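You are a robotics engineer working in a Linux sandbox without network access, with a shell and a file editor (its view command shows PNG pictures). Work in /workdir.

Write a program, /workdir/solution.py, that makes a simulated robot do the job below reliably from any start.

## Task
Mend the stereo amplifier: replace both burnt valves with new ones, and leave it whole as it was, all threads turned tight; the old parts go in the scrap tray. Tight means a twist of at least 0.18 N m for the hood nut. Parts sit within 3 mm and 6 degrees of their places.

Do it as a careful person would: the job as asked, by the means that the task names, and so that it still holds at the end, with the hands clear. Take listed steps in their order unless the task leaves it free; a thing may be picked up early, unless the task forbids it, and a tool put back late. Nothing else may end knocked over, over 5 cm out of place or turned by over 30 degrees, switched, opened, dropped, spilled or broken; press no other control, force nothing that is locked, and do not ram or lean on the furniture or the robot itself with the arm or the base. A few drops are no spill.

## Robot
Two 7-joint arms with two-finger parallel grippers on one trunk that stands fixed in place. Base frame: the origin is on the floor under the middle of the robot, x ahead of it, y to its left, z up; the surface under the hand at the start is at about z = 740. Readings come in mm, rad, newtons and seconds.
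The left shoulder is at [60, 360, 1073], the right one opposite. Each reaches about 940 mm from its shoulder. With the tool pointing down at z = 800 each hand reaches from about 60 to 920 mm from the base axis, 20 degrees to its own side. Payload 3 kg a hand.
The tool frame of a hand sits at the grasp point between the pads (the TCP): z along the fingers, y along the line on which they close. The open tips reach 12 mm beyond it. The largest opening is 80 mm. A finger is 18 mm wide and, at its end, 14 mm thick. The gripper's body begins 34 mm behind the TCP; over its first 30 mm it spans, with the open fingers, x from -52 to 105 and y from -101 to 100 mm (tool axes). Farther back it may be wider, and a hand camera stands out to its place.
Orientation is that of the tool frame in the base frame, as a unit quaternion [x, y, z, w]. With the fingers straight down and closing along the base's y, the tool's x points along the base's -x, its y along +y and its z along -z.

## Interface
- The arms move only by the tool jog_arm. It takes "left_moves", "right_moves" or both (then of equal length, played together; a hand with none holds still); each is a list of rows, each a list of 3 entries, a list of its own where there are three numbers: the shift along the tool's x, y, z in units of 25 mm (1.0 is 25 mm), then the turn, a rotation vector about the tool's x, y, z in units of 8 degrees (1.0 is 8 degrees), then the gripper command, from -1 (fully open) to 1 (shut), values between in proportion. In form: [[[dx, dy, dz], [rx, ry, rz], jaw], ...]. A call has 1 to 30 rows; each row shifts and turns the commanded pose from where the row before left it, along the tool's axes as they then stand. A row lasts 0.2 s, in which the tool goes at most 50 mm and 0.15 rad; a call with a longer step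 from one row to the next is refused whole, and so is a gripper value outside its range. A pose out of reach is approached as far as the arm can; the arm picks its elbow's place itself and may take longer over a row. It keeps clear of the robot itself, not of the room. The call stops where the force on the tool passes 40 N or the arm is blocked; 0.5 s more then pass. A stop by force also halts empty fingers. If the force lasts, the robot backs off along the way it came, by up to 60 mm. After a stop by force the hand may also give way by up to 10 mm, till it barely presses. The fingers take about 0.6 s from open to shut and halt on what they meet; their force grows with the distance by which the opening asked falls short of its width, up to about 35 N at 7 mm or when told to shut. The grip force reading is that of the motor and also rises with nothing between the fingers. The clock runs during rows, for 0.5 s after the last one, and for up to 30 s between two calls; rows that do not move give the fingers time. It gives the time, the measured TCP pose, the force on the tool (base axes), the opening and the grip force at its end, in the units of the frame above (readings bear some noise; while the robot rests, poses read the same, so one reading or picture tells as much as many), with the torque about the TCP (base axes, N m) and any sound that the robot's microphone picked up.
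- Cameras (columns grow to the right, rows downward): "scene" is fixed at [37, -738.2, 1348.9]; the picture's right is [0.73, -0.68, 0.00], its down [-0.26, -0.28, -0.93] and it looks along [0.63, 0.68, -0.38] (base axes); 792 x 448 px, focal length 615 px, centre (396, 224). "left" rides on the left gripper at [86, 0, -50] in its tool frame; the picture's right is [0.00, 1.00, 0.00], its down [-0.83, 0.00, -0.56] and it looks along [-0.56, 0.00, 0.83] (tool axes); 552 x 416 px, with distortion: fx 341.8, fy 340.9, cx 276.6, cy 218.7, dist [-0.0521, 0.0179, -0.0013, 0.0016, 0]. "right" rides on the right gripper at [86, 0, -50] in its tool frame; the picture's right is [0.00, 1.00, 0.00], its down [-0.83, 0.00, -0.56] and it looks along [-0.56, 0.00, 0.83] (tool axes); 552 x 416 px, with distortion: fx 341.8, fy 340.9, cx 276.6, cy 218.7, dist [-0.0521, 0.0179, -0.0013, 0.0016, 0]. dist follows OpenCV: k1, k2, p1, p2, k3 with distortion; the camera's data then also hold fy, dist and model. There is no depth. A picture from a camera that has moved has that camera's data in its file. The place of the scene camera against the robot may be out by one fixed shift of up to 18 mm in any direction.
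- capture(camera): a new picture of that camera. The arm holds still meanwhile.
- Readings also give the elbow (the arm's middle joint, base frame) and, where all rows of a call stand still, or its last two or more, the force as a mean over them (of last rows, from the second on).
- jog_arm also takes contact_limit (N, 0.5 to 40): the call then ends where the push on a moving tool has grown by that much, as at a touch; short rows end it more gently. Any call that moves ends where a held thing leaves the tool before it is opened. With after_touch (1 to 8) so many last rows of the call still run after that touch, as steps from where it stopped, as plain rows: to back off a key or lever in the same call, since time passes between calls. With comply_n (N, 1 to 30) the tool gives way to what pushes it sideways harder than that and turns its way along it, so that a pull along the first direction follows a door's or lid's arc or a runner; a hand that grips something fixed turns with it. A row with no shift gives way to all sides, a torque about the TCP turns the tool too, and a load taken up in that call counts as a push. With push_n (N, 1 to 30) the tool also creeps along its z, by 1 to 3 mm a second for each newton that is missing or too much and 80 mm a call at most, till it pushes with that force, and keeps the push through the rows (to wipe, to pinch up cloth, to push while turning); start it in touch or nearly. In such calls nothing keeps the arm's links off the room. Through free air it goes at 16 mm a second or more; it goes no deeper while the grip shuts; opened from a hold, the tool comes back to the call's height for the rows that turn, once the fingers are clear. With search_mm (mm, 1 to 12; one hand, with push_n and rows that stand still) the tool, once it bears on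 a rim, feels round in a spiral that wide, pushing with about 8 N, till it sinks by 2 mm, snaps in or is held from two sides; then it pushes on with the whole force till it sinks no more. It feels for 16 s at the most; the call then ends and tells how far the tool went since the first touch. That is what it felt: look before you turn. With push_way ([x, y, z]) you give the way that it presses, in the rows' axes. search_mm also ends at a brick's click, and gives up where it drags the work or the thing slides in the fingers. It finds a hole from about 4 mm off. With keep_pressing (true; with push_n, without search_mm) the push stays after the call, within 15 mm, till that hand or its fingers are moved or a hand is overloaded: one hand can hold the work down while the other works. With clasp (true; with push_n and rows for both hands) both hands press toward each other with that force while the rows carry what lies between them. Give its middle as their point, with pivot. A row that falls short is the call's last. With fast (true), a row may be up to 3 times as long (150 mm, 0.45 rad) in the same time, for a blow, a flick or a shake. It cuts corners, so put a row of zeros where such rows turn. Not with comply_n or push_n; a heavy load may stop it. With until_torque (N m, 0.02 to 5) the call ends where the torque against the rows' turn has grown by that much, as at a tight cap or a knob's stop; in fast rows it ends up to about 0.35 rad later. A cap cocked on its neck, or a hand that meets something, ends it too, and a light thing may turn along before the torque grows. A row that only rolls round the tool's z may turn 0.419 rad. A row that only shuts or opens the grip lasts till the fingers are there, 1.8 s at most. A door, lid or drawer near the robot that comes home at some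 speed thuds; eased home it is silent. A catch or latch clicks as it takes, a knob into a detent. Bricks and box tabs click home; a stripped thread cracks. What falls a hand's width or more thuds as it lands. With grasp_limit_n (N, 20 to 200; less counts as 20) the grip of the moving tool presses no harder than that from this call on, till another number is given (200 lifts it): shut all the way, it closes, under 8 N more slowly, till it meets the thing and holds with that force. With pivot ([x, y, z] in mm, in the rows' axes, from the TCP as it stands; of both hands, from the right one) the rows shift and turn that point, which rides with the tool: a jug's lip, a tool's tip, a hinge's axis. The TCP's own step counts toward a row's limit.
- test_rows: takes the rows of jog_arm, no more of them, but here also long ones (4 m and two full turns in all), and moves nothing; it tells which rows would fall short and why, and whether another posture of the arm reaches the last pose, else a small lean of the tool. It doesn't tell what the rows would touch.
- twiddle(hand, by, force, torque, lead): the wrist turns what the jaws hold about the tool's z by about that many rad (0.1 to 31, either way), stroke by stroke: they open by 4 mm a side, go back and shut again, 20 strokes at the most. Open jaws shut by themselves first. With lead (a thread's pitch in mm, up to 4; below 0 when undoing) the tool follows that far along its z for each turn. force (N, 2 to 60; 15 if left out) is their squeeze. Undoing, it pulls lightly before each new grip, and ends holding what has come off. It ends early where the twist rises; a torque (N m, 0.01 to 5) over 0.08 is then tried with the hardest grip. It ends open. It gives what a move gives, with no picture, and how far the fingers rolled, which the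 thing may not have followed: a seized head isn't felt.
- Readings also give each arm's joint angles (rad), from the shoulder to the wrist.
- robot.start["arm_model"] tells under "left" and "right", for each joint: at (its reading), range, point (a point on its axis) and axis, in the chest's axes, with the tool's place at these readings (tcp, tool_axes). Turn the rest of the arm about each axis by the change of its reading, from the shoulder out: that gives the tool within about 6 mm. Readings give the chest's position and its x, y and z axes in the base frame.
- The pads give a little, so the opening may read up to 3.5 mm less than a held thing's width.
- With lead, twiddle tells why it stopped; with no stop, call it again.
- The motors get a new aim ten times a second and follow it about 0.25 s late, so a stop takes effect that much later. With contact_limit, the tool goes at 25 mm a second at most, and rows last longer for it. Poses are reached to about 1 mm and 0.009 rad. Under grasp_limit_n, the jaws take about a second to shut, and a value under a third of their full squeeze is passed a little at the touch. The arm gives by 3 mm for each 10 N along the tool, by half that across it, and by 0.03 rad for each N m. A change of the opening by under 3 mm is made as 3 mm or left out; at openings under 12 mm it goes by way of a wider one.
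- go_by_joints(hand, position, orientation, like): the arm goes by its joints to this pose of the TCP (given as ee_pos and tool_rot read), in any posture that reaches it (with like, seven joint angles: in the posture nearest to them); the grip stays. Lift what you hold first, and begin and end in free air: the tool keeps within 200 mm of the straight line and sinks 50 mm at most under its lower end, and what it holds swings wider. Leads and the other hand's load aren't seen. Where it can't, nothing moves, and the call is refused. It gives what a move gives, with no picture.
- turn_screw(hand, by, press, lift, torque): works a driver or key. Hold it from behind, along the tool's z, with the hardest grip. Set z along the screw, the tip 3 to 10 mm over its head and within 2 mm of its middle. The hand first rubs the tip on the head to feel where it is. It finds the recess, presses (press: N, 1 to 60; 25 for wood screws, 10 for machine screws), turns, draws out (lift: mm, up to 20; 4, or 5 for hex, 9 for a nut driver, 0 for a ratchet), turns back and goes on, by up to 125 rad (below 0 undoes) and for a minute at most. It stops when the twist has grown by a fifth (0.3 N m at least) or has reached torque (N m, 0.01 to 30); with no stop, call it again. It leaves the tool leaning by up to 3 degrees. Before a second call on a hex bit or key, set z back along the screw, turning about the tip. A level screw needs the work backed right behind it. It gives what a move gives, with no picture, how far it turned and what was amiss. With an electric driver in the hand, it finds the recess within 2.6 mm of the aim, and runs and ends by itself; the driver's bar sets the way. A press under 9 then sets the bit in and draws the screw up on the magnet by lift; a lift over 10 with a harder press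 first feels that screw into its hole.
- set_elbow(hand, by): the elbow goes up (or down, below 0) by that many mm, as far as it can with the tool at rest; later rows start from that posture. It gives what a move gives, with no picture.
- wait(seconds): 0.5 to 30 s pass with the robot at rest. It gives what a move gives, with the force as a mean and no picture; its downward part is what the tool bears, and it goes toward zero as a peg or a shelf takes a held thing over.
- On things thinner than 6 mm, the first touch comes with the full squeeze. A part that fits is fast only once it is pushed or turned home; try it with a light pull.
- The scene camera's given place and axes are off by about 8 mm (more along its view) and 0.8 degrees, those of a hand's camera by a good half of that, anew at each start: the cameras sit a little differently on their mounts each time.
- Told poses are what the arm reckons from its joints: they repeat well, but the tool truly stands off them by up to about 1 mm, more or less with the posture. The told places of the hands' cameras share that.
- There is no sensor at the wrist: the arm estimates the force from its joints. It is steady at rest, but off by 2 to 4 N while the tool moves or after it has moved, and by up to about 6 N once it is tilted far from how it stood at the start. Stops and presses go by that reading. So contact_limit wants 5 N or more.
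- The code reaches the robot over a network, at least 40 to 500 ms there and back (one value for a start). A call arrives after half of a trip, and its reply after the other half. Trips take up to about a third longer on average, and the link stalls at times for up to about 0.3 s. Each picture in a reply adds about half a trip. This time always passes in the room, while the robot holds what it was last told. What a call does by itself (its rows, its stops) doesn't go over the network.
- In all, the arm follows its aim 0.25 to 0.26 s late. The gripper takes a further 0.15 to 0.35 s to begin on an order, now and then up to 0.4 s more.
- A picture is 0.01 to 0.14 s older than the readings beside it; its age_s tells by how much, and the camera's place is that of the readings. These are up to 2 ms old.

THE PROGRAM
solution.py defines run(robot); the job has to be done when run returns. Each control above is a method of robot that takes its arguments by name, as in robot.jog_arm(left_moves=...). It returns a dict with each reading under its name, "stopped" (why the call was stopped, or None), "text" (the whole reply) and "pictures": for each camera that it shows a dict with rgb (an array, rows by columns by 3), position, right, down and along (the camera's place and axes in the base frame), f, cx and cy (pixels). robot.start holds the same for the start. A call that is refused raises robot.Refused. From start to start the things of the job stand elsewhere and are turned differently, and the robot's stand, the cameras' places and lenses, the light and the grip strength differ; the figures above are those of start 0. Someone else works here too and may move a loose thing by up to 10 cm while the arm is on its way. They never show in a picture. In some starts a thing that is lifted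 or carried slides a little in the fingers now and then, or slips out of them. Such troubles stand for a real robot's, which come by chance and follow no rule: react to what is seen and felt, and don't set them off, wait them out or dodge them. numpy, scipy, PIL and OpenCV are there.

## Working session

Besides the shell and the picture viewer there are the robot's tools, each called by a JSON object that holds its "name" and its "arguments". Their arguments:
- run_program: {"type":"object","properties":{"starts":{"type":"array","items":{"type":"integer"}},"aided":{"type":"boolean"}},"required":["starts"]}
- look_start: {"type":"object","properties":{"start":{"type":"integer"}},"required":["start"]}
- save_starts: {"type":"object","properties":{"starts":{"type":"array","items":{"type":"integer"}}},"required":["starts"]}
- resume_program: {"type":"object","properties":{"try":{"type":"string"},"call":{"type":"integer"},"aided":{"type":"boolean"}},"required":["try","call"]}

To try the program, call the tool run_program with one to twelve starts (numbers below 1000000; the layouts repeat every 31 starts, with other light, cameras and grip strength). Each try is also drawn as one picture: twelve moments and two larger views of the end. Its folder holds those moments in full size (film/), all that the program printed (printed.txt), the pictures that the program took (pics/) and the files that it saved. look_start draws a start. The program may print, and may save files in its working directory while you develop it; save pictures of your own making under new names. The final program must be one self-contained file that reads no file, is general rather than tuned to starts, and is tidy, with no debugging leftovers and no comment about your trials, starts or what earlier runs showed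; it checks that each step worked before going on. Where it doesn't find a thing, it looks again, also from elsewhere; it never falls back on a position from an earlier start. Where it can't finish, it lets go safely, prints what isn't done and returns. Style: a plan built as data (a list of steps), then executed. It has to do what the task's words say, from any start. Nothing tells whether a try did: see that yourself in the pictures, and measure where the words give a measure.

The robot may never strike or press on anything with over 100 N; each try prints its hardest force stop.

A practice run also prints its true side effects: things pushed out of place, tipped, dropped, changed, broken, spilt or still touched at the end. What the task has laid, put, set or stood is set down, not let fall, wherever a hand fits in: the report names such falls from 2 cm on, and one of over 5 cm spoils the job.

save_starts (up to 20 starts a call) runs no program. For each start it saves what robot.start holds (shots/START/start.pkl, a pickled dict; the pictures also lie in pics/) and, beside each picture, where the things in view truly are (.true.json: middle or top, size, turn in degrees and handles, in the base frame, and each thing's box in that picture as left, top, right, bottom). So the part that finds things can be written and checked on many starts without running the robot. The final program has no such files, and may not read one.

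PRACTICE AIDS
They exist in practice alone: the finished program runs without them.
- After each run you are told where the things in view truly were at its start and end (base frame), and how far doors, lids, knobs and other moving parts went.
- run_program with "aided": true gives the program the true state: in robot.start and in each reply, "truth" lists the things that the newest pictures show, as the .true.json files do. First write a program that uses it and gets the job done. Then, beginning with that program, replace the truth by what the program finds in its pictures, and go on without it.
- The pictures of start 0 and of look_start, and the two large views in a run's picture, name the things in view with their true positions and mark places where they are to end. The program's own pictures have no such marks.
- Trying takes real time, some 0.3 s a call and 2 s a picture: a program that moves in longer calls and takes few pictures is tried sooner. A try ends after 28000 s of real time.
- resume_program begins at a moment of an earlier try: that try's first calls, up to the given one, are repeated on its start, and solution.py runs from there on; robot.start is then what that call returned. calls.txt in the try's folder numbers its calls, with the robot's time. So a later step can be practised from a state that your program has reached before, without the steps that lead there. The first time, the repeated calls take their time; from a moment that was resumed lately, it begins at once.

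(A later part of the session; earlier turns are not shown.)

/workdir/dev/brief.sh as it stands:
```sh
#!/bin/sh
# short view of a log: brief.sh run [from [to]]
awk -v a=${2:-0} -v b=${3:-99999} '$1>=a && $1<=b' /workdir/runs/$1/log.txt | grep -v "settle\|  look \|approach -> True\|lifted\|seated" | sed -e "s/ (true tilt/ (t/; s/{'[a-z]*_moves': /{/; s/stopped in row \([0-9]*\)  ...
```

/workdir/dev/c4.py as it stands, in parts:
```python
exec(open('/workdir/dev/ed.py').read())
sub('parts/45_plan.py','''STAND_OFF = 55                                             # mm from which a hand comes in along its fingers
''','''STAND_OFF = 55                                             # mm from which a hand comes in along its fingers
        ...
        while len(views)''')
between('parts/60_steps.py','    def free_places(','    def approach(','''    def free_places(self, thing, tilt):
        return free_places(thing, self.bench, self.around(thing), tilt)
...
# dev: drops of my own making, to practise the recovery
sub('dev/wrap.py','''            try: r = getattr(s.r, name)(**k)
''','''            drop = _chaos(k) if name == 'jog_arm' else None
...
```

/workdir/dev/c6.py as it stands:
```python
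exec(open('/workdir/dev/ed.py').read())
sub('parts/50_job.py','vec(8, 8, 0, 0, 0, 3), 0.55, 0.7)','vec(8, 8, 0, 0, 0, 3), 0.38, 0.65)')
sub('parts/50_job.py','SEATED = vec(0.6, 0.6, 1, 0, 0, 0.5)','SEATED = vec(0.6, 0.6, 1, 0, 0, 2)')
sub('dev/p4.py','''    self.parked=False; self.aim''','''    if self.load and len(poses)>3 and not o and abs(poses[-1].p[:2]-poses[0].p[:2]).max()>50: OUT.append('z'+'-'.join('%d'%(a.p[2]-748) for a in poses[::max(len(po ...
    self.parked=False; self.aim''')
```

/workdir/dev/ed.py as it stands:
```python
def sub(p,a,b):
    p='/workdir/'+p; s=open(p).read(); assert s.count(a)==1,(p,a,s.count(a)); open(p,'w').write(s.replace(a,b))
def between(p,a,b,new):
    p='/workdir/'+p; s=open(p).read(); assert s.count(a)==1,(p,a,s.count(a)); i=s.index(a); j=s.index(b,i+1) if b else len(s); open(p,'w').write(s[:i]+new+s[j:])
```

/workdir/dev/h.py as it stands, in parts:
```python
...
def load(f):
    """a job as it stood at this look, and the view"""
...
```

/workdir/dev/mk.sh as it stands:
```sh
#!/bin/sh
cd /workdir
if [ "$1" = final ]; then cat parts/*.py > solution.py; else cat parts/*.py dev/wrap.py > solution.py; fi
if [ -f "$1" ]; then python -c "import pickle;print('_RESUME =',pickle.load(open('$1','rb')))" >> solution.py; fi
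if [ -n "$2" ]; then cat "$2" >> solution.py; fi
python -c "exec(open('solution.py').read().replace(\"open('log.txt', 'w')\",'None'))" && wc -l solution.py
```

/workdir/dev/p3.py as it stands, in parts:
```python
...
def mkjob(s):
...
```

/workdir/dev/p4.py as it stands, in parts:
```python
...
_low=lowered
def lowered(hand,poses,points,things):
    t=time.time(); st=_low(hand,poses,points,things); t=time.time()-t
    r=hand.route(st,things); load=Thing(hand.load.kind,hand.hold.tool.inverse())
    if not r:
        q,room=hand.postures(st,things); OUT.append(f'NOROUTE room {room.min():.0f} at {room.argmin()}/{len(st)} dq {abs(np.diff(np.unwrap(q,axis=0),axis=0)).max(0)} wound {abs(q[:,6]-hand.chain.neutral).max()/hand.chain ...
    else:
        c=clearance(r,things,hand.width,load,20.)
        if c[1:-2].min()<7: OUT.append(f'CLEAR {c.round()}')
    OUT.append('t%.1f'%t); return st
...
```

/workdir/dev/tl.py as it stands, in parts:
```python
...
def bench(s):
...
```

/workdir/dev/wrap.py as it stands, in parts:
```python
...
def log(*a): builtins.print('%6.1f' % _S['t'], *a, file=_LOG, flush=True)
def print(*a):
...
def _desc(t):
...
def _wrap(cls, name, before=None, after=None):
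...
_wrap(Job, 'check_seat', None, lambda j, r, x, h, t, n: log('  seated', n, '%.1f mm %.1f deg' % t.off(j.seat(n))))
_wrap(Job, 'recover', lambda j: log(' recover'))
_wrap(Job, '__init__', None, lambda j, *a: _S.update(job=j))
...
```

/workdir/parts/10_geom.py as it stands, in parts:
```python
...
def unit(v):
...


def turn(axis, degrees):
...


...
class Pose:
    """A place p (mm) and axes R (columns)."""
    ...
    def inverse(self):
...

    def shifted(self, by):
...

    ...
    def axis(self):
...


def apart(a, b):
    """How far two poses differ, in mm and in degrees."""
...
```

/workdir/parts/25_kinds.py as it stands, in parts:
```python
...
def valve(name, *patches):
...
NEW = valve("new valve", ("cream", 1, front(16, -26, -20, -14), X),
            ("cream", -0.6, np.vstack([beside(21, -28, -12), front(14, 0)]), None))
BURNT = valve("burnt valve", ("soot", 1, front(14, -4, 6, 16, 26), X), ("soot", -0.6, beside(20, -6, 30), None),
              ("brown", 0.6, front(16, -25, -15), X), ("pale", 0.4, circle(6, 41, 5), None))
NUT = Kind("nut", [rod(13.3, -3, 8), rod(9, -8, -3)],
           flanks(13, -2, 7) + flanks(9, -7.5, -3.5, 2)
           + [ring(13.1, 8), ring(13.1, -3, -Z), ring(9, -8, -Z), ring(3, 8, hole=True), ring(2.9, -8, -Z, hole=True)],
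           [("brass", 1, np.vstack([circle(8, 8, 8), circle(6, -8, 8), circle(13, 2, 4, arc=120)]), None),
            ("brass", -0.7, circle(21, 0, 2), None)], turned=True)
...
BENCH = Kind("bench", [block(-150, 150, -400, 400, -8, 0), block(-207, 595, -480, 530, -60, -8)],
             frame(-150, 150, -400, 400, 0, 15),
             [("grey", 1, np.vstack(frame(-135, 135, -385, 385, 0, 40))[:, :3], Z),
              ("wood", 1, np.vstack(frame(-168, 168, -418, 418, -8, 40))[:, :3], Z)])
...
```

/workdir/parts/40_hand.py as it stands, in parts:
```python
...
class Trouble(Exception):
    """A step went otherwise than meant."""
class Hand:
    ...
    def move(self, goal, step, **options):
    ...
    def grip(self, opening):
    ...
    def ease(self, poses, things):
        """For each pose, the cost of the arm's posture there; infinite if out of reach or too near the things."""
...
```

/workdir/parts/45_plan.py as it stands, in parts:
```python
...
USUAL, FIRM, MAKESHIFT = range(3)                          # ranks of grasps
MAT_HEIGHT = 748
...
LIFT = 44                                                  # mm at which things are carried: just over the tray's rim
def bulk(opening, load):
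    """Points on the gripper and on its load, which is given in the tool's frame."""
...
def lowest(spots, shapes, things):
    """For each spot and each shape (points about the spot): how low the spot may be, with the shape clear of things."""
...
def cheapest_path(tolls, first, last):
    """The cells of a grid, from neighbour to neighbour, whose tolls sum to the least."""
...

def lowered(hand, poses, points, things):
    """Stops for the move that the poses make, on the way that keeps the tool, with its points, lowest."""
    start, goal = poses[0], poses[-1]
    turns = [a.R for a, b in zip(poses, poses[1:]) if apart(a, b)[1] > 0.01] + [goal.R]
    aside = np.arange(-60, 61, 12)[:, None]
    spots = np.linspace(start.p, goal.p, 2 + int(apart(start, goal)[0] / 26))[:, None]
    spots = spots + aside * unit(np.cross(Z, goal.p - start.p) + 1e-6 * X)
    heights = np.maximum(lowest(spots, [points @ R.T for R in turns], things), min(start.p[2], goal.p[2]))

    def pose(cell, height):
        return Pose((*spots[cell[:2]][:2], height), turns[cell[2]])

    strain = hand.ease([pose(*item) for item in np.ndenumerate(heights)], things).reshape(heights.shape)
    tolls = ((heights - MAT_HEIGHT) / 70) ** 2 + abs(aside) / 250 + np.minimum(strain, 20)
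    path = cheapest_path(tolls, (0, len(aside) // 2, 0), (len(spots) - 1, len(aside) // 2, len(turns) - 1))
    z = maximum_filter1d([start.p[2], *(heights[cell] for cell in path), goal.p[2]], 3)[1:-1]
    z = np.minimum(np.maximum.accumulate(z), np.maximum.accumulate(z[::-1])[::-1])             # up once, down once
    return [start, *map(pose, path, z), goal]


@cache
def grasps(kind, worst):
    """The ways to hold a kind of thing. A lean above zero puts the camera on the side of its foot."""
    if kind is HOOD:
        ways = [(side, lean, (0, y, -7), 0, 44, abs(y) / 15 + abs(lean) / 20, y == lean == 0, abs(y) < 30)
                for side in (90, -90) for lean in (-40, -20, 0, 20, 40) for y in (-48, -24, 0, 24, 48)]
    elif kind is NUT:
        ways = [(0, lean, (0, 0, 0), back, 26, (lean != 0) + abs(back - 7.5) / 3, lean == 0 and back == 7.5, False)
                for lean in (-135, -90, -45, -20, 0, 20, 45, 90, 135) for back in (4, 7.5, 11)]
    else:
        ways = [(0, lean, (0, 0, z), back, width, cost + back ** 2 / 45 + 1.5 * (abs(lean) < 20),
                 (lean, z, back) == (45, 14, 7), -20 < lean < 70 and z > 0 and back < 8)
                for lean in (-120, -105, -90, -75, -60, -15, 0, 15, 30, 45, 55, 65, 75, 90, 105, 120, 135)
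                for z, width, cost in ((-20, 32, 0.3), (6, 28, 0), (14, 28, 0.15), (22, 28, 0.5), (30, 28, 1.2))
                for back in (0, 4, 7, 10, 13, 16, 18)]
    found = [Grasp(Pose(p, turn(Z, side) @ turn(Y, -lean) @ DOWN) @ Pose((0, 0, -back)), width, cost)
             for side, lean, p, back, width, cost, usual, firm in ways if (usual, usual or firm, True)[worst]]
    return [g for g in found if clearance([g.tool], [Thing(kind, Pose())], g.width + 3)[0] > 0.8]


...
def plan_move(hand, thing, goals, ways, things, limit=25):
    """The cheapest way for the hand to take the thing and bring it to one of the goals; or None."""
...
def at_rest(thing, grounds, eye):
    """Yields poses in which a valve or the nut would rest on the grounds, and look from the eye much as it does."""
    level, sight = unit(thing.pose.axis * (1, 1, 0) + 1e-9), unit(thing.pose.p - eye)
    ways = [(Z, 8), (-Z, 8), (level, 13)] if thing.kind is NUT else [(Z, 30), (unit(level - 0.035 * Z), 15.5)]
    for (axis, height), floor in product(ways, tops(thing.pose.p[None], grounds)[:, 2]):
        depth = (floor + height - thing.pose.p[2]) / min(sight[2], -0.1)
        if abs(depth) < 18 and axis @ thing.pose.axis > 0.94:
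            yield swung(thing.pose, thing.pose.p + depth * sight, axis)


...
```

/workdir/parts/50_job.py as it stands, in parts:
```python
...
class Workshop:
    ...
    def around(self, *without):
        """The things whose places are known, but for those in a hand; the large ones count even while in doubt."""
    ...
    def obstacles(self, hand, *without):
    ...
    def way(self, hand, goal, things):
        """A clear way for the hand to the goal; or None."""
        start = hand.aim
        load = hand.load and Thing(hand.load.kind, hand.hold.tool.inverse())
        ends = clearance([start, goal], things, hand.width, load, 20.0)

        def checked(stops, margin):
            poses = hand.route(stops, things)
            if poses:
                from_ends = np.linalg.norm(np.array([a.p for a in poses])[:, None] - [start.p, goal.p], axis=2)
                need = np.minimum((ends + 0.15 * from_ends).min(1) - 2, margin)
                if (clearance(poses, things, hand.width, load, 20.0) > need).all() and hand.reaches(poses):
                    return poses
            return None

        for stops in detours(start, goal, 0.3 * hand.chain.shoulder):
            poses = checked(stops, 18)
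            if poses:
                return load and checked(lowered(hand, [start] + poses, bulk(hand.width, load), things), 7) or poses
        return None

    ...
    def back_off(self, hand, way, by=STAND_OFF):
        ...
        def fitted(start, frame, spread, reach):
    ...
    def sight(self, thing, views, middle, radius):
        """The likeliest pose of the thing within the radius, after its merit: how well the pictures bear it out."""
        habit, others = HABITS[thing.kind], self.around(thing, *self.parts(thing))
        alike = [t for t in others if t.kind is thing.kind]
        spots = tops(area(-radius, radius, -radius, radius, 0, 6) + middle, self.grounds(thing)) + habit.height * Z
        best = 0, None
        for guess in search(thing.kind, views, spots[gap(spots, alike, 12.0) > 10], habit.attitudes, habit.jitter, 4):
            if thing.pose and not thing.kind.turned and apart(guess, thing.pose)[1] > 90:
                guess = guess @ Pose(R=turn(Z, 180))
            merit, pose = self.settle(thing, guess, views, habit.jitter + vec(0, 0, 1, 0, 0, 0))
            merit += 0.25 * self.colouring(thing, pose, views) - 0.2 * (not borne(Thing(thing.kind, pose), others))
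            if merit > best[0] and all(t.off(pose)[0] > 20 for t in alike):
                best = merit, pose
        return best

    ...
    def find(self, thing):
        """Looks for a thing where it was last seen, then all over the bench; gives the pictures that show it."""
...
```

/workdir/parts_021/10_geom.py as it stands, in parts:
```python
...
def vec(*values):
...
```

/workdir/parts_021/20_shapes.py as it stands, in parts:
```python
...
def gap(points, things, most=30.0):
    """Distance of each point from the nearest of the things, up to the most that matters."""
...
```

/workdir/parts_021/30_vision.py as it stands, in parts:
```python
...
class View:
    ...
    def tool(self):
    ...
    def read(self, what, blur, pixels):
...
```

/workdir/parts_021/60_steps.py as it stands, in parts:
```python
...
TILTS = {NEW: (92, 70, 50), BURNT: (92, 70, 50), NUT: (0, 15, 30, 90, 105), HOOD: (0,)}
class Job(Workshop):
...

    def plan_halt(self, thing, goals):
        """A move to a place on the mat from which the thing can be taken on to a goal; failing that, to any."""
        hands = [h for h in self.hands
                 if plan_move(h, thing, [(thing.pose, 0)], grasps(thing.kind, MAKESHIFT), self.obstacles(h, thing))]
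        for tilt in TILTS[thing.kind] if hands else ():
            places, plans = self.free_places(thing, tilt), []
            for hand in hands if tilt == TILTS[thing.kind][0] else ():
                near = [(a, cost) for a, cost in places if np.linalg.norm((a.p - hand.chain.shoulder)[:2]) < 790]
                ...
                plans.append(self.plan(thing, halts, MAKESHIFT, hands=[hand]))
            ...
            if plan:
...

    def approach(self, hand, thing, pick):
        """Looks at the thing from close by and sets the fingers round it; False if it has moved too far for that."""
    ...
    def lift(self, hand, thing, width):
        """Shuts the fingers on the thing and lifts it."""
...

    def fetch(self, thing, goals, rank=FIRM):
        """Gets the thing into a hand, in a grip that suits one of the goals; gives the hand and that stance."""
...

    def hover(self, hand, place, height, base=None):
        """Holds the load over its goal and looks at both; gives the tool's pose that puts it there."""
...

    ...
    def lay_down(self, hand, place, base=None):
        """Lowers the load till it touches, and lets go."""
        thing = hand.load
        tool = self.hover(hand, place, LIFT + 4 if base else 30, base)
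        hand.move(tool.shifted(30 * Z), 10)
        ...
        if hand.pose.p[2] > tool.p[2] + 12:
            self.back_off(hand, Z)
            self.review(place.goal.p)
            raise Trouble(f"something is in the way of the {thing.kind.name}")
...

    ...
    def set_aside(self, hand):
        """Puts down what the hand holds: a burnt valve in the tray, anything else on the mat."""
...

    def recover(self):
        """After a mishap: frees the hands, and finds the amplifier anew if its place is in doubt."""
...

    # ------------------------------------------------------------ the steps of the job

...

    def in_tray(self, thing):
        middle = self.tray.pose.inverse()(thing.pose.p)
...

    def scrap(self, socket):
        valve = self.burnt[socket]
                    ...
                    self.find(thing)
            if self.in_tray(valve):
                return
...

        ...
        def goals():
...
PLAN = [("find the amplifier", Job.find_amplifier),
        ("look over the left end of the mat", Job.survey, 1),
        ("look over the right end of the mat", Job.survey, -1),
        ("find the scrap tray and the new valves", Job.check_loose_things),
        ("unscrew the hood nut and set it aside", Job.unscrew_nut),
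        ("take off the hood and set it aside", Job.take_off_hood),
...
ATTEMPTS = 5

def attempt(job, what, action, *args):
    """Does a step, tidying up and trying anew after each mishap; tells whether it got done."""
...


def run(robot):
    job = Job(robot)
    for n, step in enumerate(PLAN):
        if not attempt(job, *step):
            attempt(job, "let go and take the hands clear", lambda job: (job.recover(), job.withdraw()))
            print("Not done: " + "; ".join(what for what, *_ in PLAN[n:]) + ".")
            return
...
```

View /workdir/v/a.png

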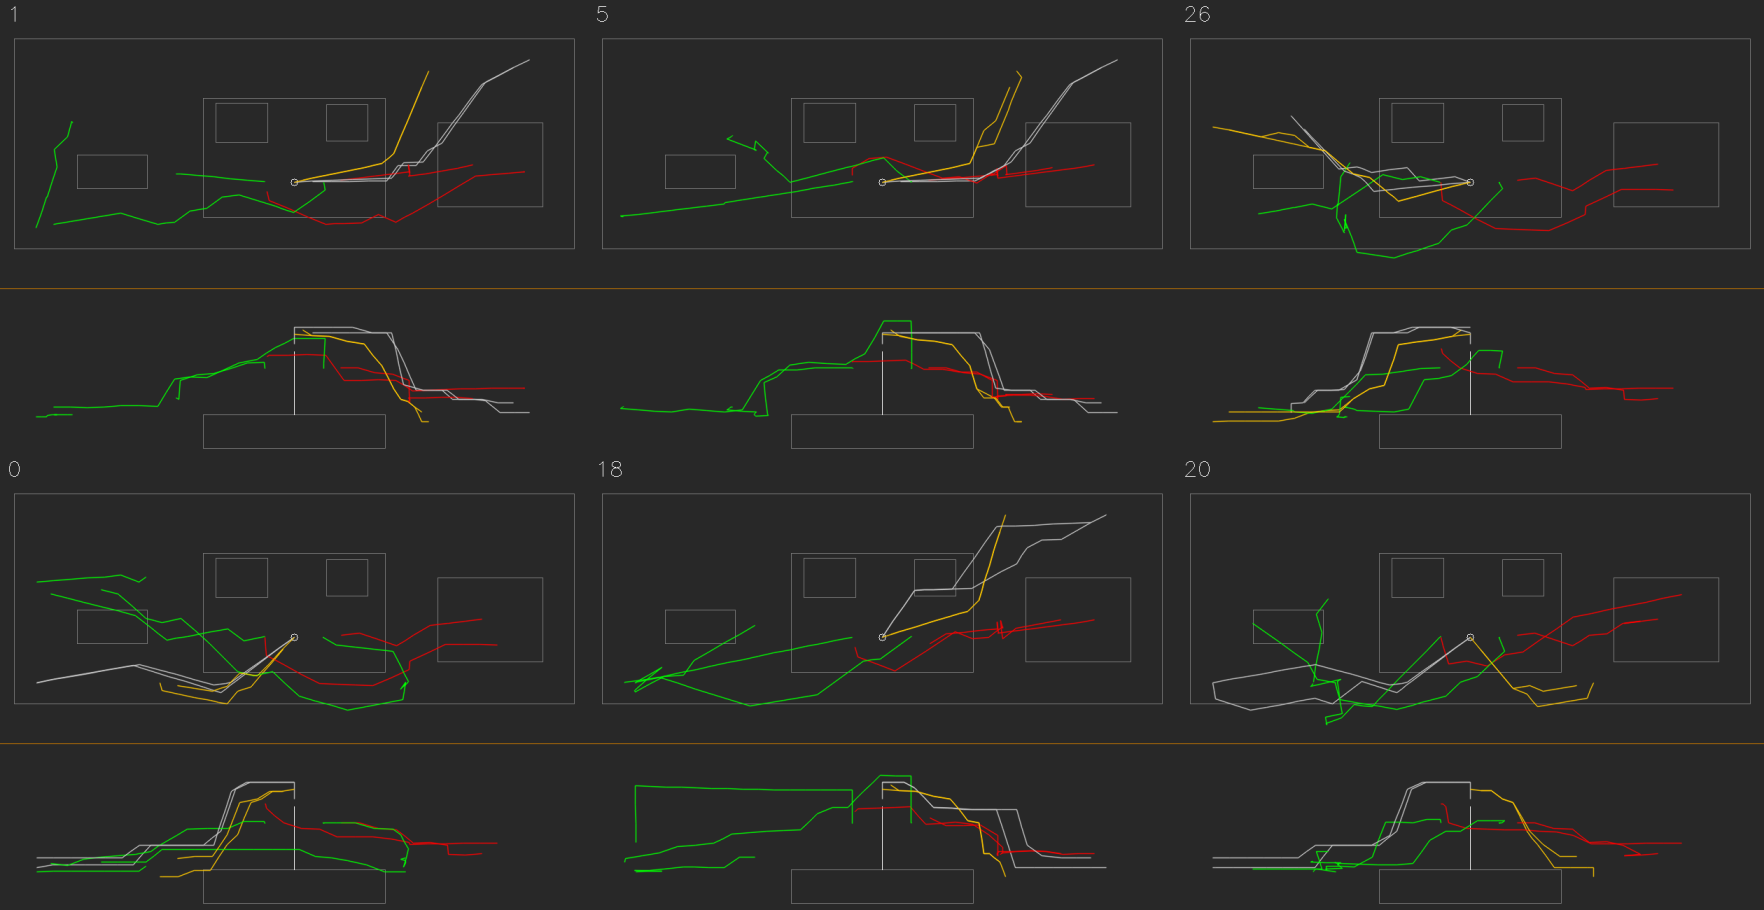

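```bash
cd /workdir; cat > /tmp/e.py <<'E'
exec(open('/workdir/dev/ed.py').read())
between('parts/45_plan.py','def lowered(','@cache\ndef grasps','''def lowered(hand, poses, load, things, bench):
    """Stops for the move that the poses make, on the way that keeps the load low and off the table's edge."""
    start, goal, points = poses[0], poses[-1], bulk(hand.width, load)
    turns = np.array([a.R for a, b in zip(poses, poses[1:]) if apart(a, b)[1] > 0.01] + [goal.R])
    aside = np.arange(-60, 61, 12)[:, None]
    spots = np.linspace(start.p, goal.p, 2 + int(apart(start, goal)[0] / 26))[:, None]
    spots = spots + aside * unit(np.cross(Z, goal.p - start.p) + 1e-6 * X)
    heights = np.maximum(lowest(spots, [points @ R.T for R in turns], things), min(start.p[2], goal.p[2]))

    def pose(cell, height):
        return Pose((*spots[cell[:2]][:2], height), turns[cell[2]])

    strain = hand.ease([pose(*item) for item in np.ndenumerate(heights)], things).reshape(heights.shape)
    inland = bench.pose.inverse()(spots[:, :, None] + turns @ load.pose.p)[..., 0] - BENCH.low[0]
    tolls = (((heights - MAT_HEIGHT) / 70) ** 2 + (np.maximum(125 - inland, 0) / 22) ** 2
             + abs(aside) / 250 + np.minimum(strain, 20))
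    path = cheapest_path(tolls, (0, len(aside) // 2, 0), (len(spots) - 1, len(aside) // 2, len(turns) - 1))
    z = maximum_filter1d([start.p[2], *(heights[cell] for cell in path), goal.p[2]], 3)[1:-1]
    z = np.minimum(np.maximum.accumulate(z), np.maximum.accumulate(z[::-1])[::-1])             # up once, down once
    return [start, *map(pose, path, z), goal]


''')
sub('parts/50_job.py',"lowered(hand, [start] + poses, bulk(hand.width, load), things), 7)","lowered(hand, [start] + poses, load, things, self.bench), 7)")
sub('parts/50_job.py',"alike = [t for t in others if t.kind is thing.kind]","alike = [t for t in others if {t.kind, thing.kind} <= {NEW, BURNT}]")
sub('dev/p4.py',"def lowered(hand,poses,points,things):\n    t=time.time(); st=_low(hand,poses,points,things);","def lowered(hand,poses,points,things,b):\n    t=time.time(); st=_low(hand,poses,points,things,b);")
P='parts/60_steps.py'
between(P,'    def plan_halt(','        for tilt in TILTS[thing.kind] if hands','''    def able_hands(self, thing, *without):
        """The hands that could get some grip on the thing, if those others were not there."""
        ways = grasps(thing.kind, MAKESHIFT)
        return [h for h in self.hands if plan_move(h, thing, [(thing.pose, 0)], ways, self.obstacles(h, thing, *without))]

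    def plan_halt(self, thing, goals=()):
        """A move to a place on the mat from which the thing can be taken on to a goal; failing that, to any."""
        hands = self.able_hands(thing)
''')
between(P,'    def fetch(','    def hover(','''    def take(self, thing, plan):
        """Picks the thing up as planned; False if it turns out to lie otherwise."""
        if self.approach(plan.hand, thing, plan.pick):
            self.lift(plan.hand, thing, plan.pick.grasp.width)
        return plan.hand.load is thing

    def move_over(self, thing, goals=()):
        """Moves the thing to a roomy place on the mat; False if no hand can."""
        plan = self.plan_halt(thing, goals)
        if plan and self.take(thing, plan):
            self.lay_down(plan.hand, plan.place)
        return bool(plan)

    def loose_parts(self):
        return [t for t in (self.nut, self.hood, *self.new) if t.known and t not in self.fitted.values()]

    def make_room(self, thing):
        """Moves a neighbour that keeps the fingers from the thing; False if there is none to move."""
        near = [t for t in self.loose_parts() if t is not thing and gap(t.pose(t.kind.skin), [thing], 50.0).min() < 50]
        return any(self.able_hands(thing, other) and self.move_over(other) for other in near)

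    def fetch(self, thing, goals, rank=FIRM):
        """Gets the thing into a hand, in a grip that suits one of the goals; gives the hand and that stance."""
        for _ in range(8):
            if not thing.known:
                self.find(thing)
            plan = self.plan(thing, goals(), rank, 6 if thing.kind is NEW else 25)
            if plan and self.take(thing, plan):
                return plan.hand, plan.place
            if not (plan or self.move_over(thing, goals()) or self.make_room(thing)):
                break
        thing.known = thing in self.fitted.values()
        raise Trouble(f"no grip on the {thing.kind.name} was found")

''')
between(P,'        tool = self.hover(hand, place, LIFT + 4','            self.back_off(hand, Z)\n            self.review','''        tool = self.hover(hand, place, LIFT, base)
        hand.move(tool.shifted(30 * Z), 10)
        for _ in range(2):                     # the force reading is noisy, so an early touch is felt for twice
            hand.move(tool.shifted(-5 * Z), 3, contact_limit=5)
            if hand.pose.p[2] < tool.p[2] + 12:
                break
        else:
''')
between(P,'    def recover(','    # ------------------------------------------------------------ the steps','''    def free_hands(self):
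        for hand in self.hands:
            hand.aim = hand.pose
            if hand.load:
                hand.move(hand.aim.shifted(15 * Z), 8)
                self.set_aside(hand)
            elif hand.width < 20:
                hand.grip(40)

    def over(self, thing, base):
        return gap(vec(*thing.pose.p[:2], base.pose.p[2] + 1)[None], [base])[0] < 0

    def tidy_up(self):
        """Frees the hands, finds what has gone astray, and takes fallen parts off the amplifier and out of the tray."""
        self.free_hands()
        for thing in self.things:
            if thing.pose and not thing.known and thing is not self.holder:
                self.find(thing)
        for thing in self.loose_parts():
            if any(self.over(thing, base) for base in (self.amp, self.tray) if base.known):
                self.move_over(thing)

''')
between(P,'    def in_tray(','    def scrap(','')
sub(P,'if self.in_tray(valve):','if self.over(valve, self.tray) and valve.pose.p[2] < self.tray.pose.p[2] + 45:')
between(P,'def attempt(','def run(','''def attempt(job, what, *actions):
    """Does the actions, and all of them anew after each mishap; tells whether they got done."""
    for _ in range(ATTEMPTS):
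        try:
            for action, *args in actions:
                action(job, *args)
            return True
        except (Trouble, job.robot.Refused) as trouble:
            print(f"While trying to {what}: {trouble}.")
    return False


''')
between(P,'    for n, step in enumerate(PLAN)','            print("Not done','''    for n, (what, *action) in enumerate(PLAN):
        if not attempt(job, what, [Job.tidy_up], action):
            attempt(job, "let go and take the hands clear", [Job.free_hands], [Job.withdraw])
''')
sub('dev/wrap.py',"_wrap(Job, 'recover', lambda j: log(' recover'))","_wrap(Job, 'move_over', lambda j, t, *a: log(' move_over', _desc(t)), lambda j, r, *a: log('  move_over ->', r))\n_wrap(Job, 'make_room', lambda j, t: log(' make_room', _desc(t)))")
E
python /tmp/e.py; sed -n '/def scrap/,/def check_seat/p' parts/60_steps.py; tail -32 parts/60_steps.py
```

```text
    def scrap(self, socket):
        valve = self.burnt[socket]
        for _ in range(3):
            if valve not in self.fitted.values():
                self.review(self.tray.pose((0, 0, 20)))
            for thing in (self.tray, valve):
                if not thing.known:
                    self.find(thing)
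            if self.over(valve, self.tray) and valve.pose.p[2] < self.tray.pose.p[2] + 45:
                return
            self.lay_down(*self.fetch(valve, lambda: tray_places(self.tray, self.around(valve))), self.tray)
        raise Trouble("the burnt valve is not in the tray")

    def check_seat(self, hand, thing, name):
        ("unscrew the hood nut and set it aside", Job.unscrew_nut),
        ("take off the hood and set it aside", Job.take_off_hood),
        ("put the right burnt valve in the scrap tray", Job.scrap, "right socket"),
        ("put the left burnt valve in the scrap tray", Job.scrap, "left socket"),
        ("plug a new valve into the right socket", Job.plug_in, "right socket"),
        ("plug a new valve into the left socket", Job.plug_in, "left socket"),
        ("put the hood back on", Job.put_on_hood),
        ("screw the hood nut on tight", Job.screw_on_nut),
        ("take the hands clear", Job.withdraw)]
ATTEMPTS = 5


def attempt(job, what, *actions):
    """Does the actions, and all of them anew after each mishap; tells whether they got done."""
    for _ in range(ATTEMPTS):
        try:
            for action, *args in actions:
                action(job, *args)
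            return True
        except (Trouble, job.robot.Refused) as trouble:
            print(f"While trying to {what}: {trouble}.")
    return False


def run(robot):
    job = Job(robot)
    for n, (what, *action) in enumerate(PLAN):
        if not attempt(job, what, [Job.tidy_up], action):
            attempt(job, "let go and take the hands clear", [Job.free_hands], [Job.withdraw])
            print("Not done: " + "; ".join(what for what, *_ in PLAN[n:]) + ".")
            return
    print("The amplifier is mended.")
```

```bash
cd /workdir; ls runs/021_start15/state* ; grep -n "STEP\|PRINT\|CHAOS" runs/021_start15/log.txt | cut -c1-160 | head -20; ls runs/021_start15 | grep -v "^[av][0-9]"
```

```text
runs/021_start15/state046.pkl
runs/021_start15/state076.pkl
runs/021_start15/state098.pkl
runs/021_start15/state126.pkl
runs/021_start15/state202.pkl
runs/021_start15/state293.pkl
runs/021_start15/state397.pkl
runs/021_start15/state419.pkl
1:   0.0 STEP find the amplifier #0
9:  23.5 STEP look over the left end of the mat #15
33:  34.1 STEP look over the right end of the mat #23
49:  73.2 STEP find the scrap tray and the new valves #46
50:  73.2 STEP unscrew the hood nut and set it aside #46
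81: 294.2    #76 jog_arm {'right_moves': 9} [694.4 -98.8 925. ] F [ 0.5  0.3 -0.3] w 38.1 q [-0.2  0.7  0.7  1.6 -0.5  1.  -2.8] | CHAOS: the held thing left th
82: 294.2 PRINT While trying to unscrew the hood nut and set it aside: the nut slipped out of the fingers.
84: 294.2 STEP take off the hood and set it aside #76
108: 326.6 STEP put the right burnt valve in the scrap tray #98
147: 387.9 STEP put the left burnt valve in the scrap tray #126
160: 417.2    #137 jog_arm {'right_moves': 12} [ 670.3 -149.2  967.3] F [ 1.7  0.9 -0.4] w 39.9 q [ 0.4  0.4 -0.   1.7 -0.1  1.   0.5] | CHAOS: the held thing l
161: 417.2 PRINT While trying to put the left burnt valve in the scrap tray: the burnt valve slipped out of the fingers.
244: 538.5 STEP plug a new valve into the right socket #202
286: 636.7    #246 jog_arm {'right_moves': 15} [596.9 224.5 966.2] F [ 1.7 -0.5 -2.5] w 39.9 q [-1.9 -0.7  2.7  1.6  0.1  0.3 -2.1] | CHAOS: the held thing left
287: 636.7 PRINT While trying to plug a new valve into the right socket: the new valve slipped out of the fingers.
337: 735.0 STEP plug a new valve into the left socket #293
395: 825.1 PRINT While trying to plug a new valve into the left socket: the new valve slipped out of the fingers.
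417: 855.5    #368 jog_arm {'left_moves': 9} [752.7 198.4 838. ] F [ 1.4  0.8 -1.2] w 39.5 q [ 0.   1.   0.4  1.2 -0.5  1.2 -1.2] | CHAOS: the held thing left t
418: 855.5 PRINT While trying to plug a new valve into the left socket: the new valve slipped out of the fingers.
454: 898.0 STEP put the hood back on #397
calls.txt
film
film.png
log.txt
pics
printed.txt
solution.py
start.pkl
state046.pkl
state076.pkl
state098.pkl
state126.pkl
state202.pkl
state293.pkl
state397.pkl
state419.pkl
```

```bash
cd /workdir; grep -n " 294\.\| 29[0-9]\." runs/021_start15/calls.txt | cut -c1-140 | head; dev/mk.sh runs/021_start15/state076.pkl
```

```text
74:74 290.3 s jog_arm
75:75 291.2 s test_rows
76:76 294.2 s jog_arm
77:77 295.7 s test_rows
78:78 299.3 s jog_arm
1745 solution.py
```

{"name": "resume_program", "arguments": {"try": "021_start15", "call": 76, "aided": true}}

```text
start 15: the program ran to its end; ended at 718 s after 241 calls; force stops 0; side effects: none; picture: runs/022_start15/film.png
truly, at the start (base frame, mm): valve hood middle [654.0, -48.0, 862.0], turned -90.0 degrees; new valve middle [743.0, 272.0, 764.0], turned -38.0 degrees; new valve middle [628.0, 142.0, 764.0], turned 110.0 degrees; hood nut middle [654.0, -48.0, 881.0], turned -90.0 degrees; burnt valve middle [654.0, -6.0, 834.0], turned -90.0 degrees; burnt valve middle [654.0, -90.0, 834.0], turned -90.0 degrees; scrap top [679.0, -328.0, 752.0], turned -90.0 degrees; scrap tray middle [679.0, -328.0, 765.0], turned -90.0 degrees; valve holder middle [669.0, 212.0, 758.0], turned -90.0 degrees; stereo amplifier middle [682.0, -48.0, 817.0], turned -90.0 degrees
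truly, at the end (base frame, mm): valve hood middle [654.0, -48.0, 862.0], turned -90.0 degrees; new valve middle [654.0, -90.0, 834.0], turned -23.0 degrees; new valve middle [654.0, -6.0, 834.0], turned 57.0 degrees; hood nut middle [700.0, -91.0, 806.0], turned 127.0 degrees; burnt valve middle [674.0, -290.0, 768.0], turned -90.0 degrees; burnt valve middle [682.0, -349.0, 768.0], turned 88.0 degrees; scrap top [679.0, -328.0, 752.0], turned -90.0 degrees
truly, parts that move: teal mailer right front ear turns from 90 (shut) to 0 (open) degrees: -0 at the start, -0 to -0 on the way, -0 at the end; teal mailer front wall turns from 90 (shut) to 0 (open) degrees: 0 at the start, 0 to 0 on the way, 0 at the end
[677] While trying to screw the hood nut on tight: no grip on the nut was found.
[718] Not done: screw the hood nut on tight; take the hands clear.
robot 718 s, real 1070 s, cpu 107 s, 317 calls, 50 looks
```

```bash
cd /workdir; W=190 dev/brief.sh 022_start15 290 720 | grep -v "^[ 0-9.]*#\|seen amp\|hover\|seen tray" | head -70
```

```text
 302.4 sight 0.86 nut [701.7 -89.9 807. ] tilt 20.6 dir -127 ERR [1.7 1.1 1. ] (t 180 yaw 127.0)
 302.4 seen nut [701.7 -89.9 807. ] tilt 20.6 dir -127 ERR [1.7 1.1 1. ] (t 180 yaw 127.0) 
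 302.4 move_over nut [701.7 -89.9 807. ] tilt 20.6 dir -127 ERR [1.7 1.1 1. ] (t 180 yaw 127.0)
 302.4 move_over -> False
 302.4 approach right hood [654.9 -48.4 862.6] tilt 0.0 yaw 0.1 ERR [ 0.9 -0.4 0.6] (t 0 yaw -90.0) lean 0 cost 1.3 [ 0. 0. -7.]
 310.0 seen hood [654.9 -49.1 863. ] tilt 0.0 yaw 0.1 ERR [ 0.9 -1.1 1. ] (t 0 yaw -90.0) moved 0.1 mm 0.0 deg
 323.3 seen hood [ 827.9 -304.8 802.7] tilt 0.3 yaw -0.0 ERR [ 0.9 -0.8 0.7] (t 0 yaw -90.0) moved 0.3 mm 0.1 deg
 329.4 release hood [ 829.8 -305.1 759.6] tilt 0.3 yaw -0.1 ERR [ 0.8 -0.1 0.6] (t 0 yaw -90.0) w 43.9
 333.5 seen hood [ 829.8 -305.2 758.8] tilt 0.1 yaw -0.0 ERR [ 0.8 -0.2 0.8] (t 0 yaw -90.0) moved 0.8 mm 0.2 deg
 333.5 STEP put the right burnt valve in the scrap tray #106
 333.5 move_over nut [701.7 -89.9 807. ] tilt 20.6 dir -127 ERR [1.7 1.1 1. ] (t 180 yaw 127.0)
 333.5 move_over -> False
 333.5 approach right burnt valve [655. -91. 834.5] tilt 0.0 dir 25 ERR [ 1. -1. 0.5] (t 0 yaw -90.0) lean 45 cost 0.6 [ 0. 0. 14.]
 364.9 seen burnt valve [654.4 -90.1 834.6] tilt 0.0 dir 20 ERR [ 0.4 -0.1 0.6] (t 0 yaw -90.0) moved 0.4 mm 0.0 deg
 378.1 seen burnt valve [ 678.8 -353.1 815.3] tilt 78.6 dir 0 ERR [ 0.8 -1.1 0.3] (t 79 yaw 109.0) moved 0.6 mm 0.5 deg
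 384.4 release burnt valve [ 678.8 -355.2 773.8] tilt 78.4 dir 0 ERR [ 0.8 -1.2 -0.2] (t 78 yaw 110.0) w 27.9
 387.3 review [ 679.9 -330.5 771. ]
 396.2 sight 1.08 burnt valve [ 682.2 -349.3 767.8] tilt 92.0 dir -0 ERR [ 0.2 -0.3 0.8] (t 92 yaw 88.0)
 396.2 seen burnt valve [ 682.2 -349.3 767.8] tilt 92.0 dir -0 ERR [ 0.2 -0.3 0.8] (t 92 yaw 88.0) moved 9.0 mm 13.6 deg
 396.2 STEP put the left burnt valve in the scrap tray #134
 396.2 move_over nut [701.7 -89.9 807. ] tilt 20.6 dir -127 ERR [1.7 1.1 1. ] (t 180 yaw 127.0)
 396.2 move_over -> False
 396.2 approach right burnt valve [654.3 -6.4 834.7] tilt 0.0 dir 19 ERR [ 0.3 -0.4 0.7] (t 0 yaw -90.0) lean 30 cost 1.9 [-2. 0. 17.5]
 414.2 seen burnt valve [655.7 -7.1 834.6] tilt 0.0 dir 34 ERR [ 1.7 -1.1 0.6] (t 0 yaw -90.0) moved 0.4 mm 0.0 deg
 427.2 seen burnt valve [ 674.2 -293.1 820.9] tilt 65.5 dir -0 ERR [ 1.2 -1.1 -0.1] (t 64 yaw -83.0) moved 0.8 mm 1.7 deg
 433.2 release burnt valve [ 672.2 -292.3 779.5] tilt 64.1 dir -0 ERR [ 1.2 -1.3 -0.5] (t 62 yaw -83.0) w 27.8
 436.2 review [ 677.2 -328.4 768.8]
 444.9 sight 1.02 burnt valve [ 674.1 -290.6 768. ] tilt 92.0 dir 0 ERR [ 0.1 -0.6 -0. ] (t 92 yaw -90.0)
 444.9 seen burnt valve [ 674.1 -290.6 768. ] tilt 92.0 dir 0 ERR [ 0.1 -0.6 -0. ] (t 92 yaw -90.0) moved 11.8 mm 27.9 deg
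 444.9 seen burnt valve [ 682.2 -349.3 767.6] tilt 92.0 dir -0 ERR [ 0.2 -0.3 0.6] (t 92 yaw 88.0) moved 0.2 mm 0.2 deg
 444.9 STEP plug a new valve into the right socket #162
 444.9 move_over nut [701.7 -89.9 807. ] tilt 20.6 dir -127 ERR [1.7 1.1 1. ] (t 180 yaw 127.0)
 444.9 move_over -> False
 444.9 move_over new valve [742.8 271.2 763. ] tilt 92.0 dir -39 ERR [ 5.8 5.2 -1. ] (t 92 yaw -124.0)
 444.9 approach left new valve [742.8 271.2 763. ] tilt 92.0 dir -39 ERR [ 5.8 5.2 -1. ] (t 92 yaw -124.0) lean 105 cost 0.5 [-3.9 0. 5. ]
 481.2 seen new valve [737.8 265. 764.5] tilt 92.0 dir -37 ERR [ 0.8 -1. 0.5] (t 92 yaw -124.0) moved 8.1 mm 1.8 deg
 481.2 approach -> False
 481.2 move_over -> True
 481.2 move_over new valve [737.8 265. 764.5] tilt 92.0 dir -37 ERR [ 0.8 -1. 0.5] (t 92 yaw -124.0)
 481.2 approach left new valve [737.8 265. 764.5] tilt 92.0 dir -37 ERR [ 0.8 -1. 0.5] (t 92 yaw -124.0) lean 105 cost 0.5 [-3.9 0. 5. ]
 491.3 seen new valve [737.6 265.1 764.5] tilt 92.0 dir -37 ERR [ 0.6 -0.9 0.5] (t 92 yaw -124.0) moved 0.2 mm 0.1 deg
 504.4 seen new valve [590. 318.8 807. ] tilt 91.4 dir -170 ERR [ 2. -1.2 1. ] (t 92 yaw 103.0) moved 0.3 mm 0.6 deg
 510.4 release new valve [588.8 319.3 765.3] tilt 92.0 dir -170 ERR [ 1.8 -0.7 1.3] (t 92 yaw 104.0) w 27.7
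 514.7 seen new valve [588. 321.7 764.7] tilt 92.0 dir -170 ERR [ 1. -1.3 1.7] (t 93 yaw 104.0) moved 2.6 mm 0.4 deg
 514.7 move_over -> True
 514.7 approach right new valve [588. 321.7 764.7] tilt 92.0 dir -170 ERR [ 1. -1.3 1.7] (t 93 yaw 104.0) lean 45 cost 1.3 [-2.8 0. 8.8]
 532.1 seen new valve [587.5 321.7 765.3] tilt 92.0 dir -169 ERR [ 0.5 -1.3 2.3] (t 93 yaw 104.0) moved 0.7 mm 0.3 deg
 547.7 seen new valve [655.8 -90.1 861.9] tilt 0.6 dir -67 ERR [ 1.8 -1.1 0.9] (t 0 yaw -23.0) moved 0.5 mm 0.2 deg
 555.0 release new valve [656. -91.4 835.4] tilt 1.5 dir -40 ERR [ 1. -1.4 1.4] (t 1 yaw -23.0) w 28.1
 559.1 seen new valve [655.9 -91.8 834.5] tilt 2.1 dir -61 ERR [ 1.9 -1.8 0.5] (t 1 yaw -23.0) moved 1.0 mm 0.9 deg
 559.1 STEP plug a new valve into the left socket #215
 559.1 move_over nut [701.7 -89.9 807. ] tilt 20.6 dir -127 ERR [1.7 1.1 1. ] (t 180 yaw 127.0)
 559.1 move_over -> False
 559.1 move_over new valve [628. 140.2 763.4] tilt 92.0 dir 110 ERR [ 3. -0.8 -0.6] (t 92 yaw -171.0)
 559.1 approach left new valve [628. 140.2 763.4] tilt 92.0 dir 110 ERR [ 3. -0.8 -0.6] (t 92 yaw -171.0) lean -90 cost 0.4 [ 0. 0. -20.]
 581.7 seen new valve [625.5 141. 765.9] tilt 92.0 dir 109 ERR [ 0.5 -0. 1.9] (t 92 yaw -171.0) moved 3.7 mm 0.8 deg
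 594.5 seen new valve [602.4 319.2 805.8] tilt 92.0 dir 10 ERR [-0.6 -1.8 0.8] (t 92 yaw 90.0) moved 3.8 mm 0.2 deg
 600.6 release new valve [605.8 319. 764. ] tilt 91.9 dir 10 ERR [-1.2 -2. 1. ] (t 92 yaw 90.0) w 30.6
 604.7 seen new valve [609. 319.6 765.2] tilt 92.0 dir 10 ERR [ 2. -1.4 2.2] (t 92 yaw 90.0) moved 3.4 mm 0.1 deg
 604.7 move_over -> True
 604.7 approach left new valve [609. 319.6 765.2] tilt 92.0 dir 10 ERR [ 2. -1.4 2.2] (t 92 yaw 90.0) lean 45 cost 0.9 [ 0. 0. 22.]
 616.0 seen new valve [607.7 319.4 765.2] tilt 92.0 dir 10 ERR [ 0.7 -1.6 2.2] (t 92 yaw 90.0) moved 1.3 mm 0.1 deg
 630.8 seen new valve [653.3 -6.5 864.6] tilt 0.7 dir 69 ERR [1.3 0.5 1.6] (t 0 yaw 57.0) moved 1.1 mm 0.3 deg
 637.5 release new valve [656. -5.9 835.6] tilt 0.5 dir 45 ERR [2. 0.1 1.6] (t 0 yaw 57.0) w 28.1
 641.6 seen new valve [655.6 -6.4 834.8] tilt 4.5 dir 66 ERR [ 1.6 -0.4 0.8] (t 0 yaw 57.0) moved 1.1 mm 4.0 deg
 641.6 STEP put the hood back on #261
 641.6 move_over nut [701.7 -89.9 807. ] tilt 20.6 dir -127 ERR [1.7 1.1 1. ] (t 180 yaw 127.0)
 641.6 move_over -> False
 641.6 approach right hood [ 829.8 -305.2 758.8] tilt 0.1 yaw -0.0 ERR [ 0.8 -0.2 0.8] (t 0 yaw -90.0) lean 0 cost 0.9 [ 0. 0. -7.]
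 655.3 seen hood [ 830. -305.1 759.1] tilt 0.2 yaw -0.0 ERR [ 1. -0.1 1.1] (t 0 yaw -90.0) moved 0.3 mm 0.1 deg
```

```bash
cd /workdir; cat > dev/p6.py <<'E'
__name__='x'
exec(open('/workdir/dev/p3.py').read())
J=mkjob(15); mode=sys.argv[1]; rng=np.random.default_rng(0)
for t in (J.hood,*J.burnt.values(),J.nut): t.known=mode=='full' and t is not J.nut
t=J.nut if mode!='valve' else J.burnt['left socket']; t0=time.time()
for x in range(110,-50,-14):
    row=''
    for y in range(119,-120,-14):
        R=turn(Z,rng.uniform(0,360))@turn(Y,92) if mode=='valve' else np.eye(3)
        t.pose=J.amp.pose@Pose((x,y,64 if mode=='valve' else 56),R)
        if gap(t.pose(t.kind.skin),J.around(t),2.).min()<-1: row+=' '
        else: row+='o' if J.able_hands(t) else '#'
    print('%4d'%x,row,flush=True)
print(time.time()-t0)
E
export OMP_NUM_THREADS=1; ( (python dev/p6.py bare;python dev/p6.py full) > /tmp/a.txt 2>&1 & python dev/p6.py valve > /tmp/b.txt 2>&1; wait); cat /tmp/a.txt /tmp/b.txt
```

```text
 110        #  #      o
  96                  o
  82                  o
  68        #         o
  54        #####     o
  40 ooooo########ooooo
  26 ooooo  ####  ooooo
  12 oooo          oooo
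  -2 oooo          oooo
 -16 oooo          oooo
 -30 oooooooooooooooooo
 -44 oooooooooooooooooo
133.88293266296387
 110        #  #      o
  96                  o
  82                  o
  68        #         o
  54        #####     o
  40 oo##############oo
  26 ooo##  ####  ##ooo
  12 ooo#          oooo
  -2 ooo#          oooo
 -16 oooo          oooo
 -30 oooooooooooooooooo
 -44 oooooooooooooooooo
81.16372084617615
 110                  o
  96                   
  82                   
  68                   
  54         o         
  40          o o  #  o
  26 oo              oo
  12 ooo      o    oooo
  -2 ooo            ooo
 -16 oo             ooo
 -30 oooooo    o   oooo
 -44 oooooo o   ooo ooo
140.39540481567383
```

```bash
cd /workdir; python - <<'E'
exec(open('/workdir/dev/ed.py').read())
sub('parts/45_plan.py',"axis @ thing.pose.axis > 0.94:","axis @ thing.pose.axis > (0.85 if thing.kind is NUT else 0.94):")
E
cat > dev/flip.py <<'E'
def _upset(job):
    keep = TILTS[NUT]
    for tilts in ((90,), (180, 165, 150)):
        for _ in range(3):
            TILTS[NUT] = tilts
            if not job.nut.known: job.find(job.nut)
            job.move_over(job.nut)
            if job.nut.known and abs(job.nut.pose.axis[2] - np.cos(np.radians(tilts[0]))) < 0.4: break
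    TILTS[NUT] = keep
    job.nut.known = False
PLAN[5:11] = [("upset the nut", _upset)]
E
grep -n "STEP\|PRINT" runs/021_start11/log.txt | cut -c1-140 | head -9; ls runs/021_start11/state*
```

```text
1:   0.0 STEP find the amplifier #0
9:  25.7 STEP look over the left end of the mat #15
33:  37.9 STEP look over the right end of the mat #23
49:  79.0 STEP find the scrap tray and the new valves #46
50:  79.0 STEP unscrew the hood nut and set it aside #46
82: 304.9 PRINT While trying to unscrew the hood nut and set it aside: the nut slipped out of the fingers.
84: 304.9 STEP take off the hood and set it aside #76
108: 339.2 STEP put the right burnt valve in the scrap tray #98
147: 402.5 STEP put the left burnt valve in the scrap tray #126
runs/021_start11/state046.pkl
runs/021_start11/state076.pkl
runs/021_start11/state098.pkl
runs/021_start11/state126.pkl
runs/021_start11/state145.pkl
runs/021_start11/state210.pkl
runs/021_start11/state291.pkl
runs/021_start11/state313.pkl
runs/021_start11/state369.pkl
```

```bash
cd /workdir; grep  "STEP take off\|PRINT.*unscrew" runs/021_start*/log.txt | cut -c1-140
```

```text
runs/021_start1/log.txt: 341.1 STEP take off the hood and set it aside #88
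runs/021_start11/log.txt: 304.9 PRINT While trying to unscrew the hood nut and set it aside: the nut slipped out of the fingers.
runs/021_start11/log.txt: 304.9 STEP take off the hood and set it aside #76
runs/021_start15/log.txt: 294.2 PRINT While trying to unscrew the hood nut and set it aside: the nut slipped out of the fingers.
runs/021_start15/log.txt: 294.2 STEP take off the hood and set it aside #76
runs/021_start21/log.txt: 323.0 STEP take off the hood and set it aside #88
runs/021_start24/log.txt: 318.2 PRINT While trying to unscrew the hood nut and set it aside: the nut slipped out of the fingers.
runs/021_start24/log.txt: 318.2 STEP take off the hood and set it aside #76
runs/021_start28/log.txt: 309.6 STEP take off the hood and set it aside #86
runs/021_start6/log.txt: 323.4 STEP take off the hood and set it aside #86
runs/021_start9/log.txt: 309.9 PRINT While trying to unscrew the hood nut and set it aside: the nut slipped out of the fingers.
runs/021_start9/log.txt: 309.9 STEP take off the hood and set it aside #77
```

```bash
cd /workdir; dev/mk.sh runs/021_start21/state088.pkl dev/flip.py
```

```text
1756 solution.py
```

{"name": "resume_program", "arguments": {"try": "021_start21", "call": 88, "aided": true}}

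```text
start 21: the program ran to its end; ended at 620 s after 56 calls; force stops 0; side effects: none; picture: runs/023_start21/film.png
truly, at the start (base frame, mm): valve hood middle [654.0, -48.0, 862.0], turned -90.0 degrees; new valve middle [604.0, 237.0, 764.0], turned -134.0 degrees; new valve middle [649.0, 121.0, 764.0], turned -47.0 degrees; hood nut middle [654.0, -48.0, 881.0], turned -90.0 degrees; burnt valve middle [654.0, -6.0, 834.0], turned -90.0 degrees; burnt valve middle [654.0, -90.0, 834.0], turned -90.0 degrees; scrap top [679.0, -328.0, 752.0], turned -90.0 degrees; valve holder middle [669.0, 212.0, 758.0], turned -90.0 degrees; scrap tray middle [679.0, -328.0, 765.0], turned -90.0 degrees; stereo amplifier middle [682.0, -48.0, 817.0], turned -90.0 degrees; kit board middle [709.0, -48.0, 744.0], turned -90.0 degrees
truly, at the end (base frame, mm): valve hood middle [654.0, -48.0, 862.0], turned -90.0 degrees; new valve middle [609.0, 231.0, 764.0], turned -49.0 degrees; new valve middle [655.0, 126.0, 764.0], turned 38.0 degrees; hood nut middle [654.0, -48.0, 881.0], turned -105.0 degrees; burnt valve middle [654.0, -6.0, 834.0], turned -90.0 degrees; burnt valve middle [654.0, -90.0, 834.0], turned -90.0 degrees; scrap top [679.0, -328.0, 752.0], turned -90.0 degrees
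truly, parts that move: teal mailer right front ear turns from 90 (shut) to 0 (open) degrees: -0 at the start, -0 to -0 on the way, -0 at the end; teal mailer front wall turns from 90 (shut) to 0 (open) degrees: 0 at the start, 0 to 0 on the way, 0 at the end; teal mailer left front ear turns from 90 (shut) to 0 (open) degrees: -0 at the start, -0 to -0 on the way, -0 at the end
[368] While trying to upset the nut: the hand met something on its way to the nut.
[620] The amplifier is mended.
robot 620 s, real 1018 s, cpu 106 s, 144 calls, 23 looks
```

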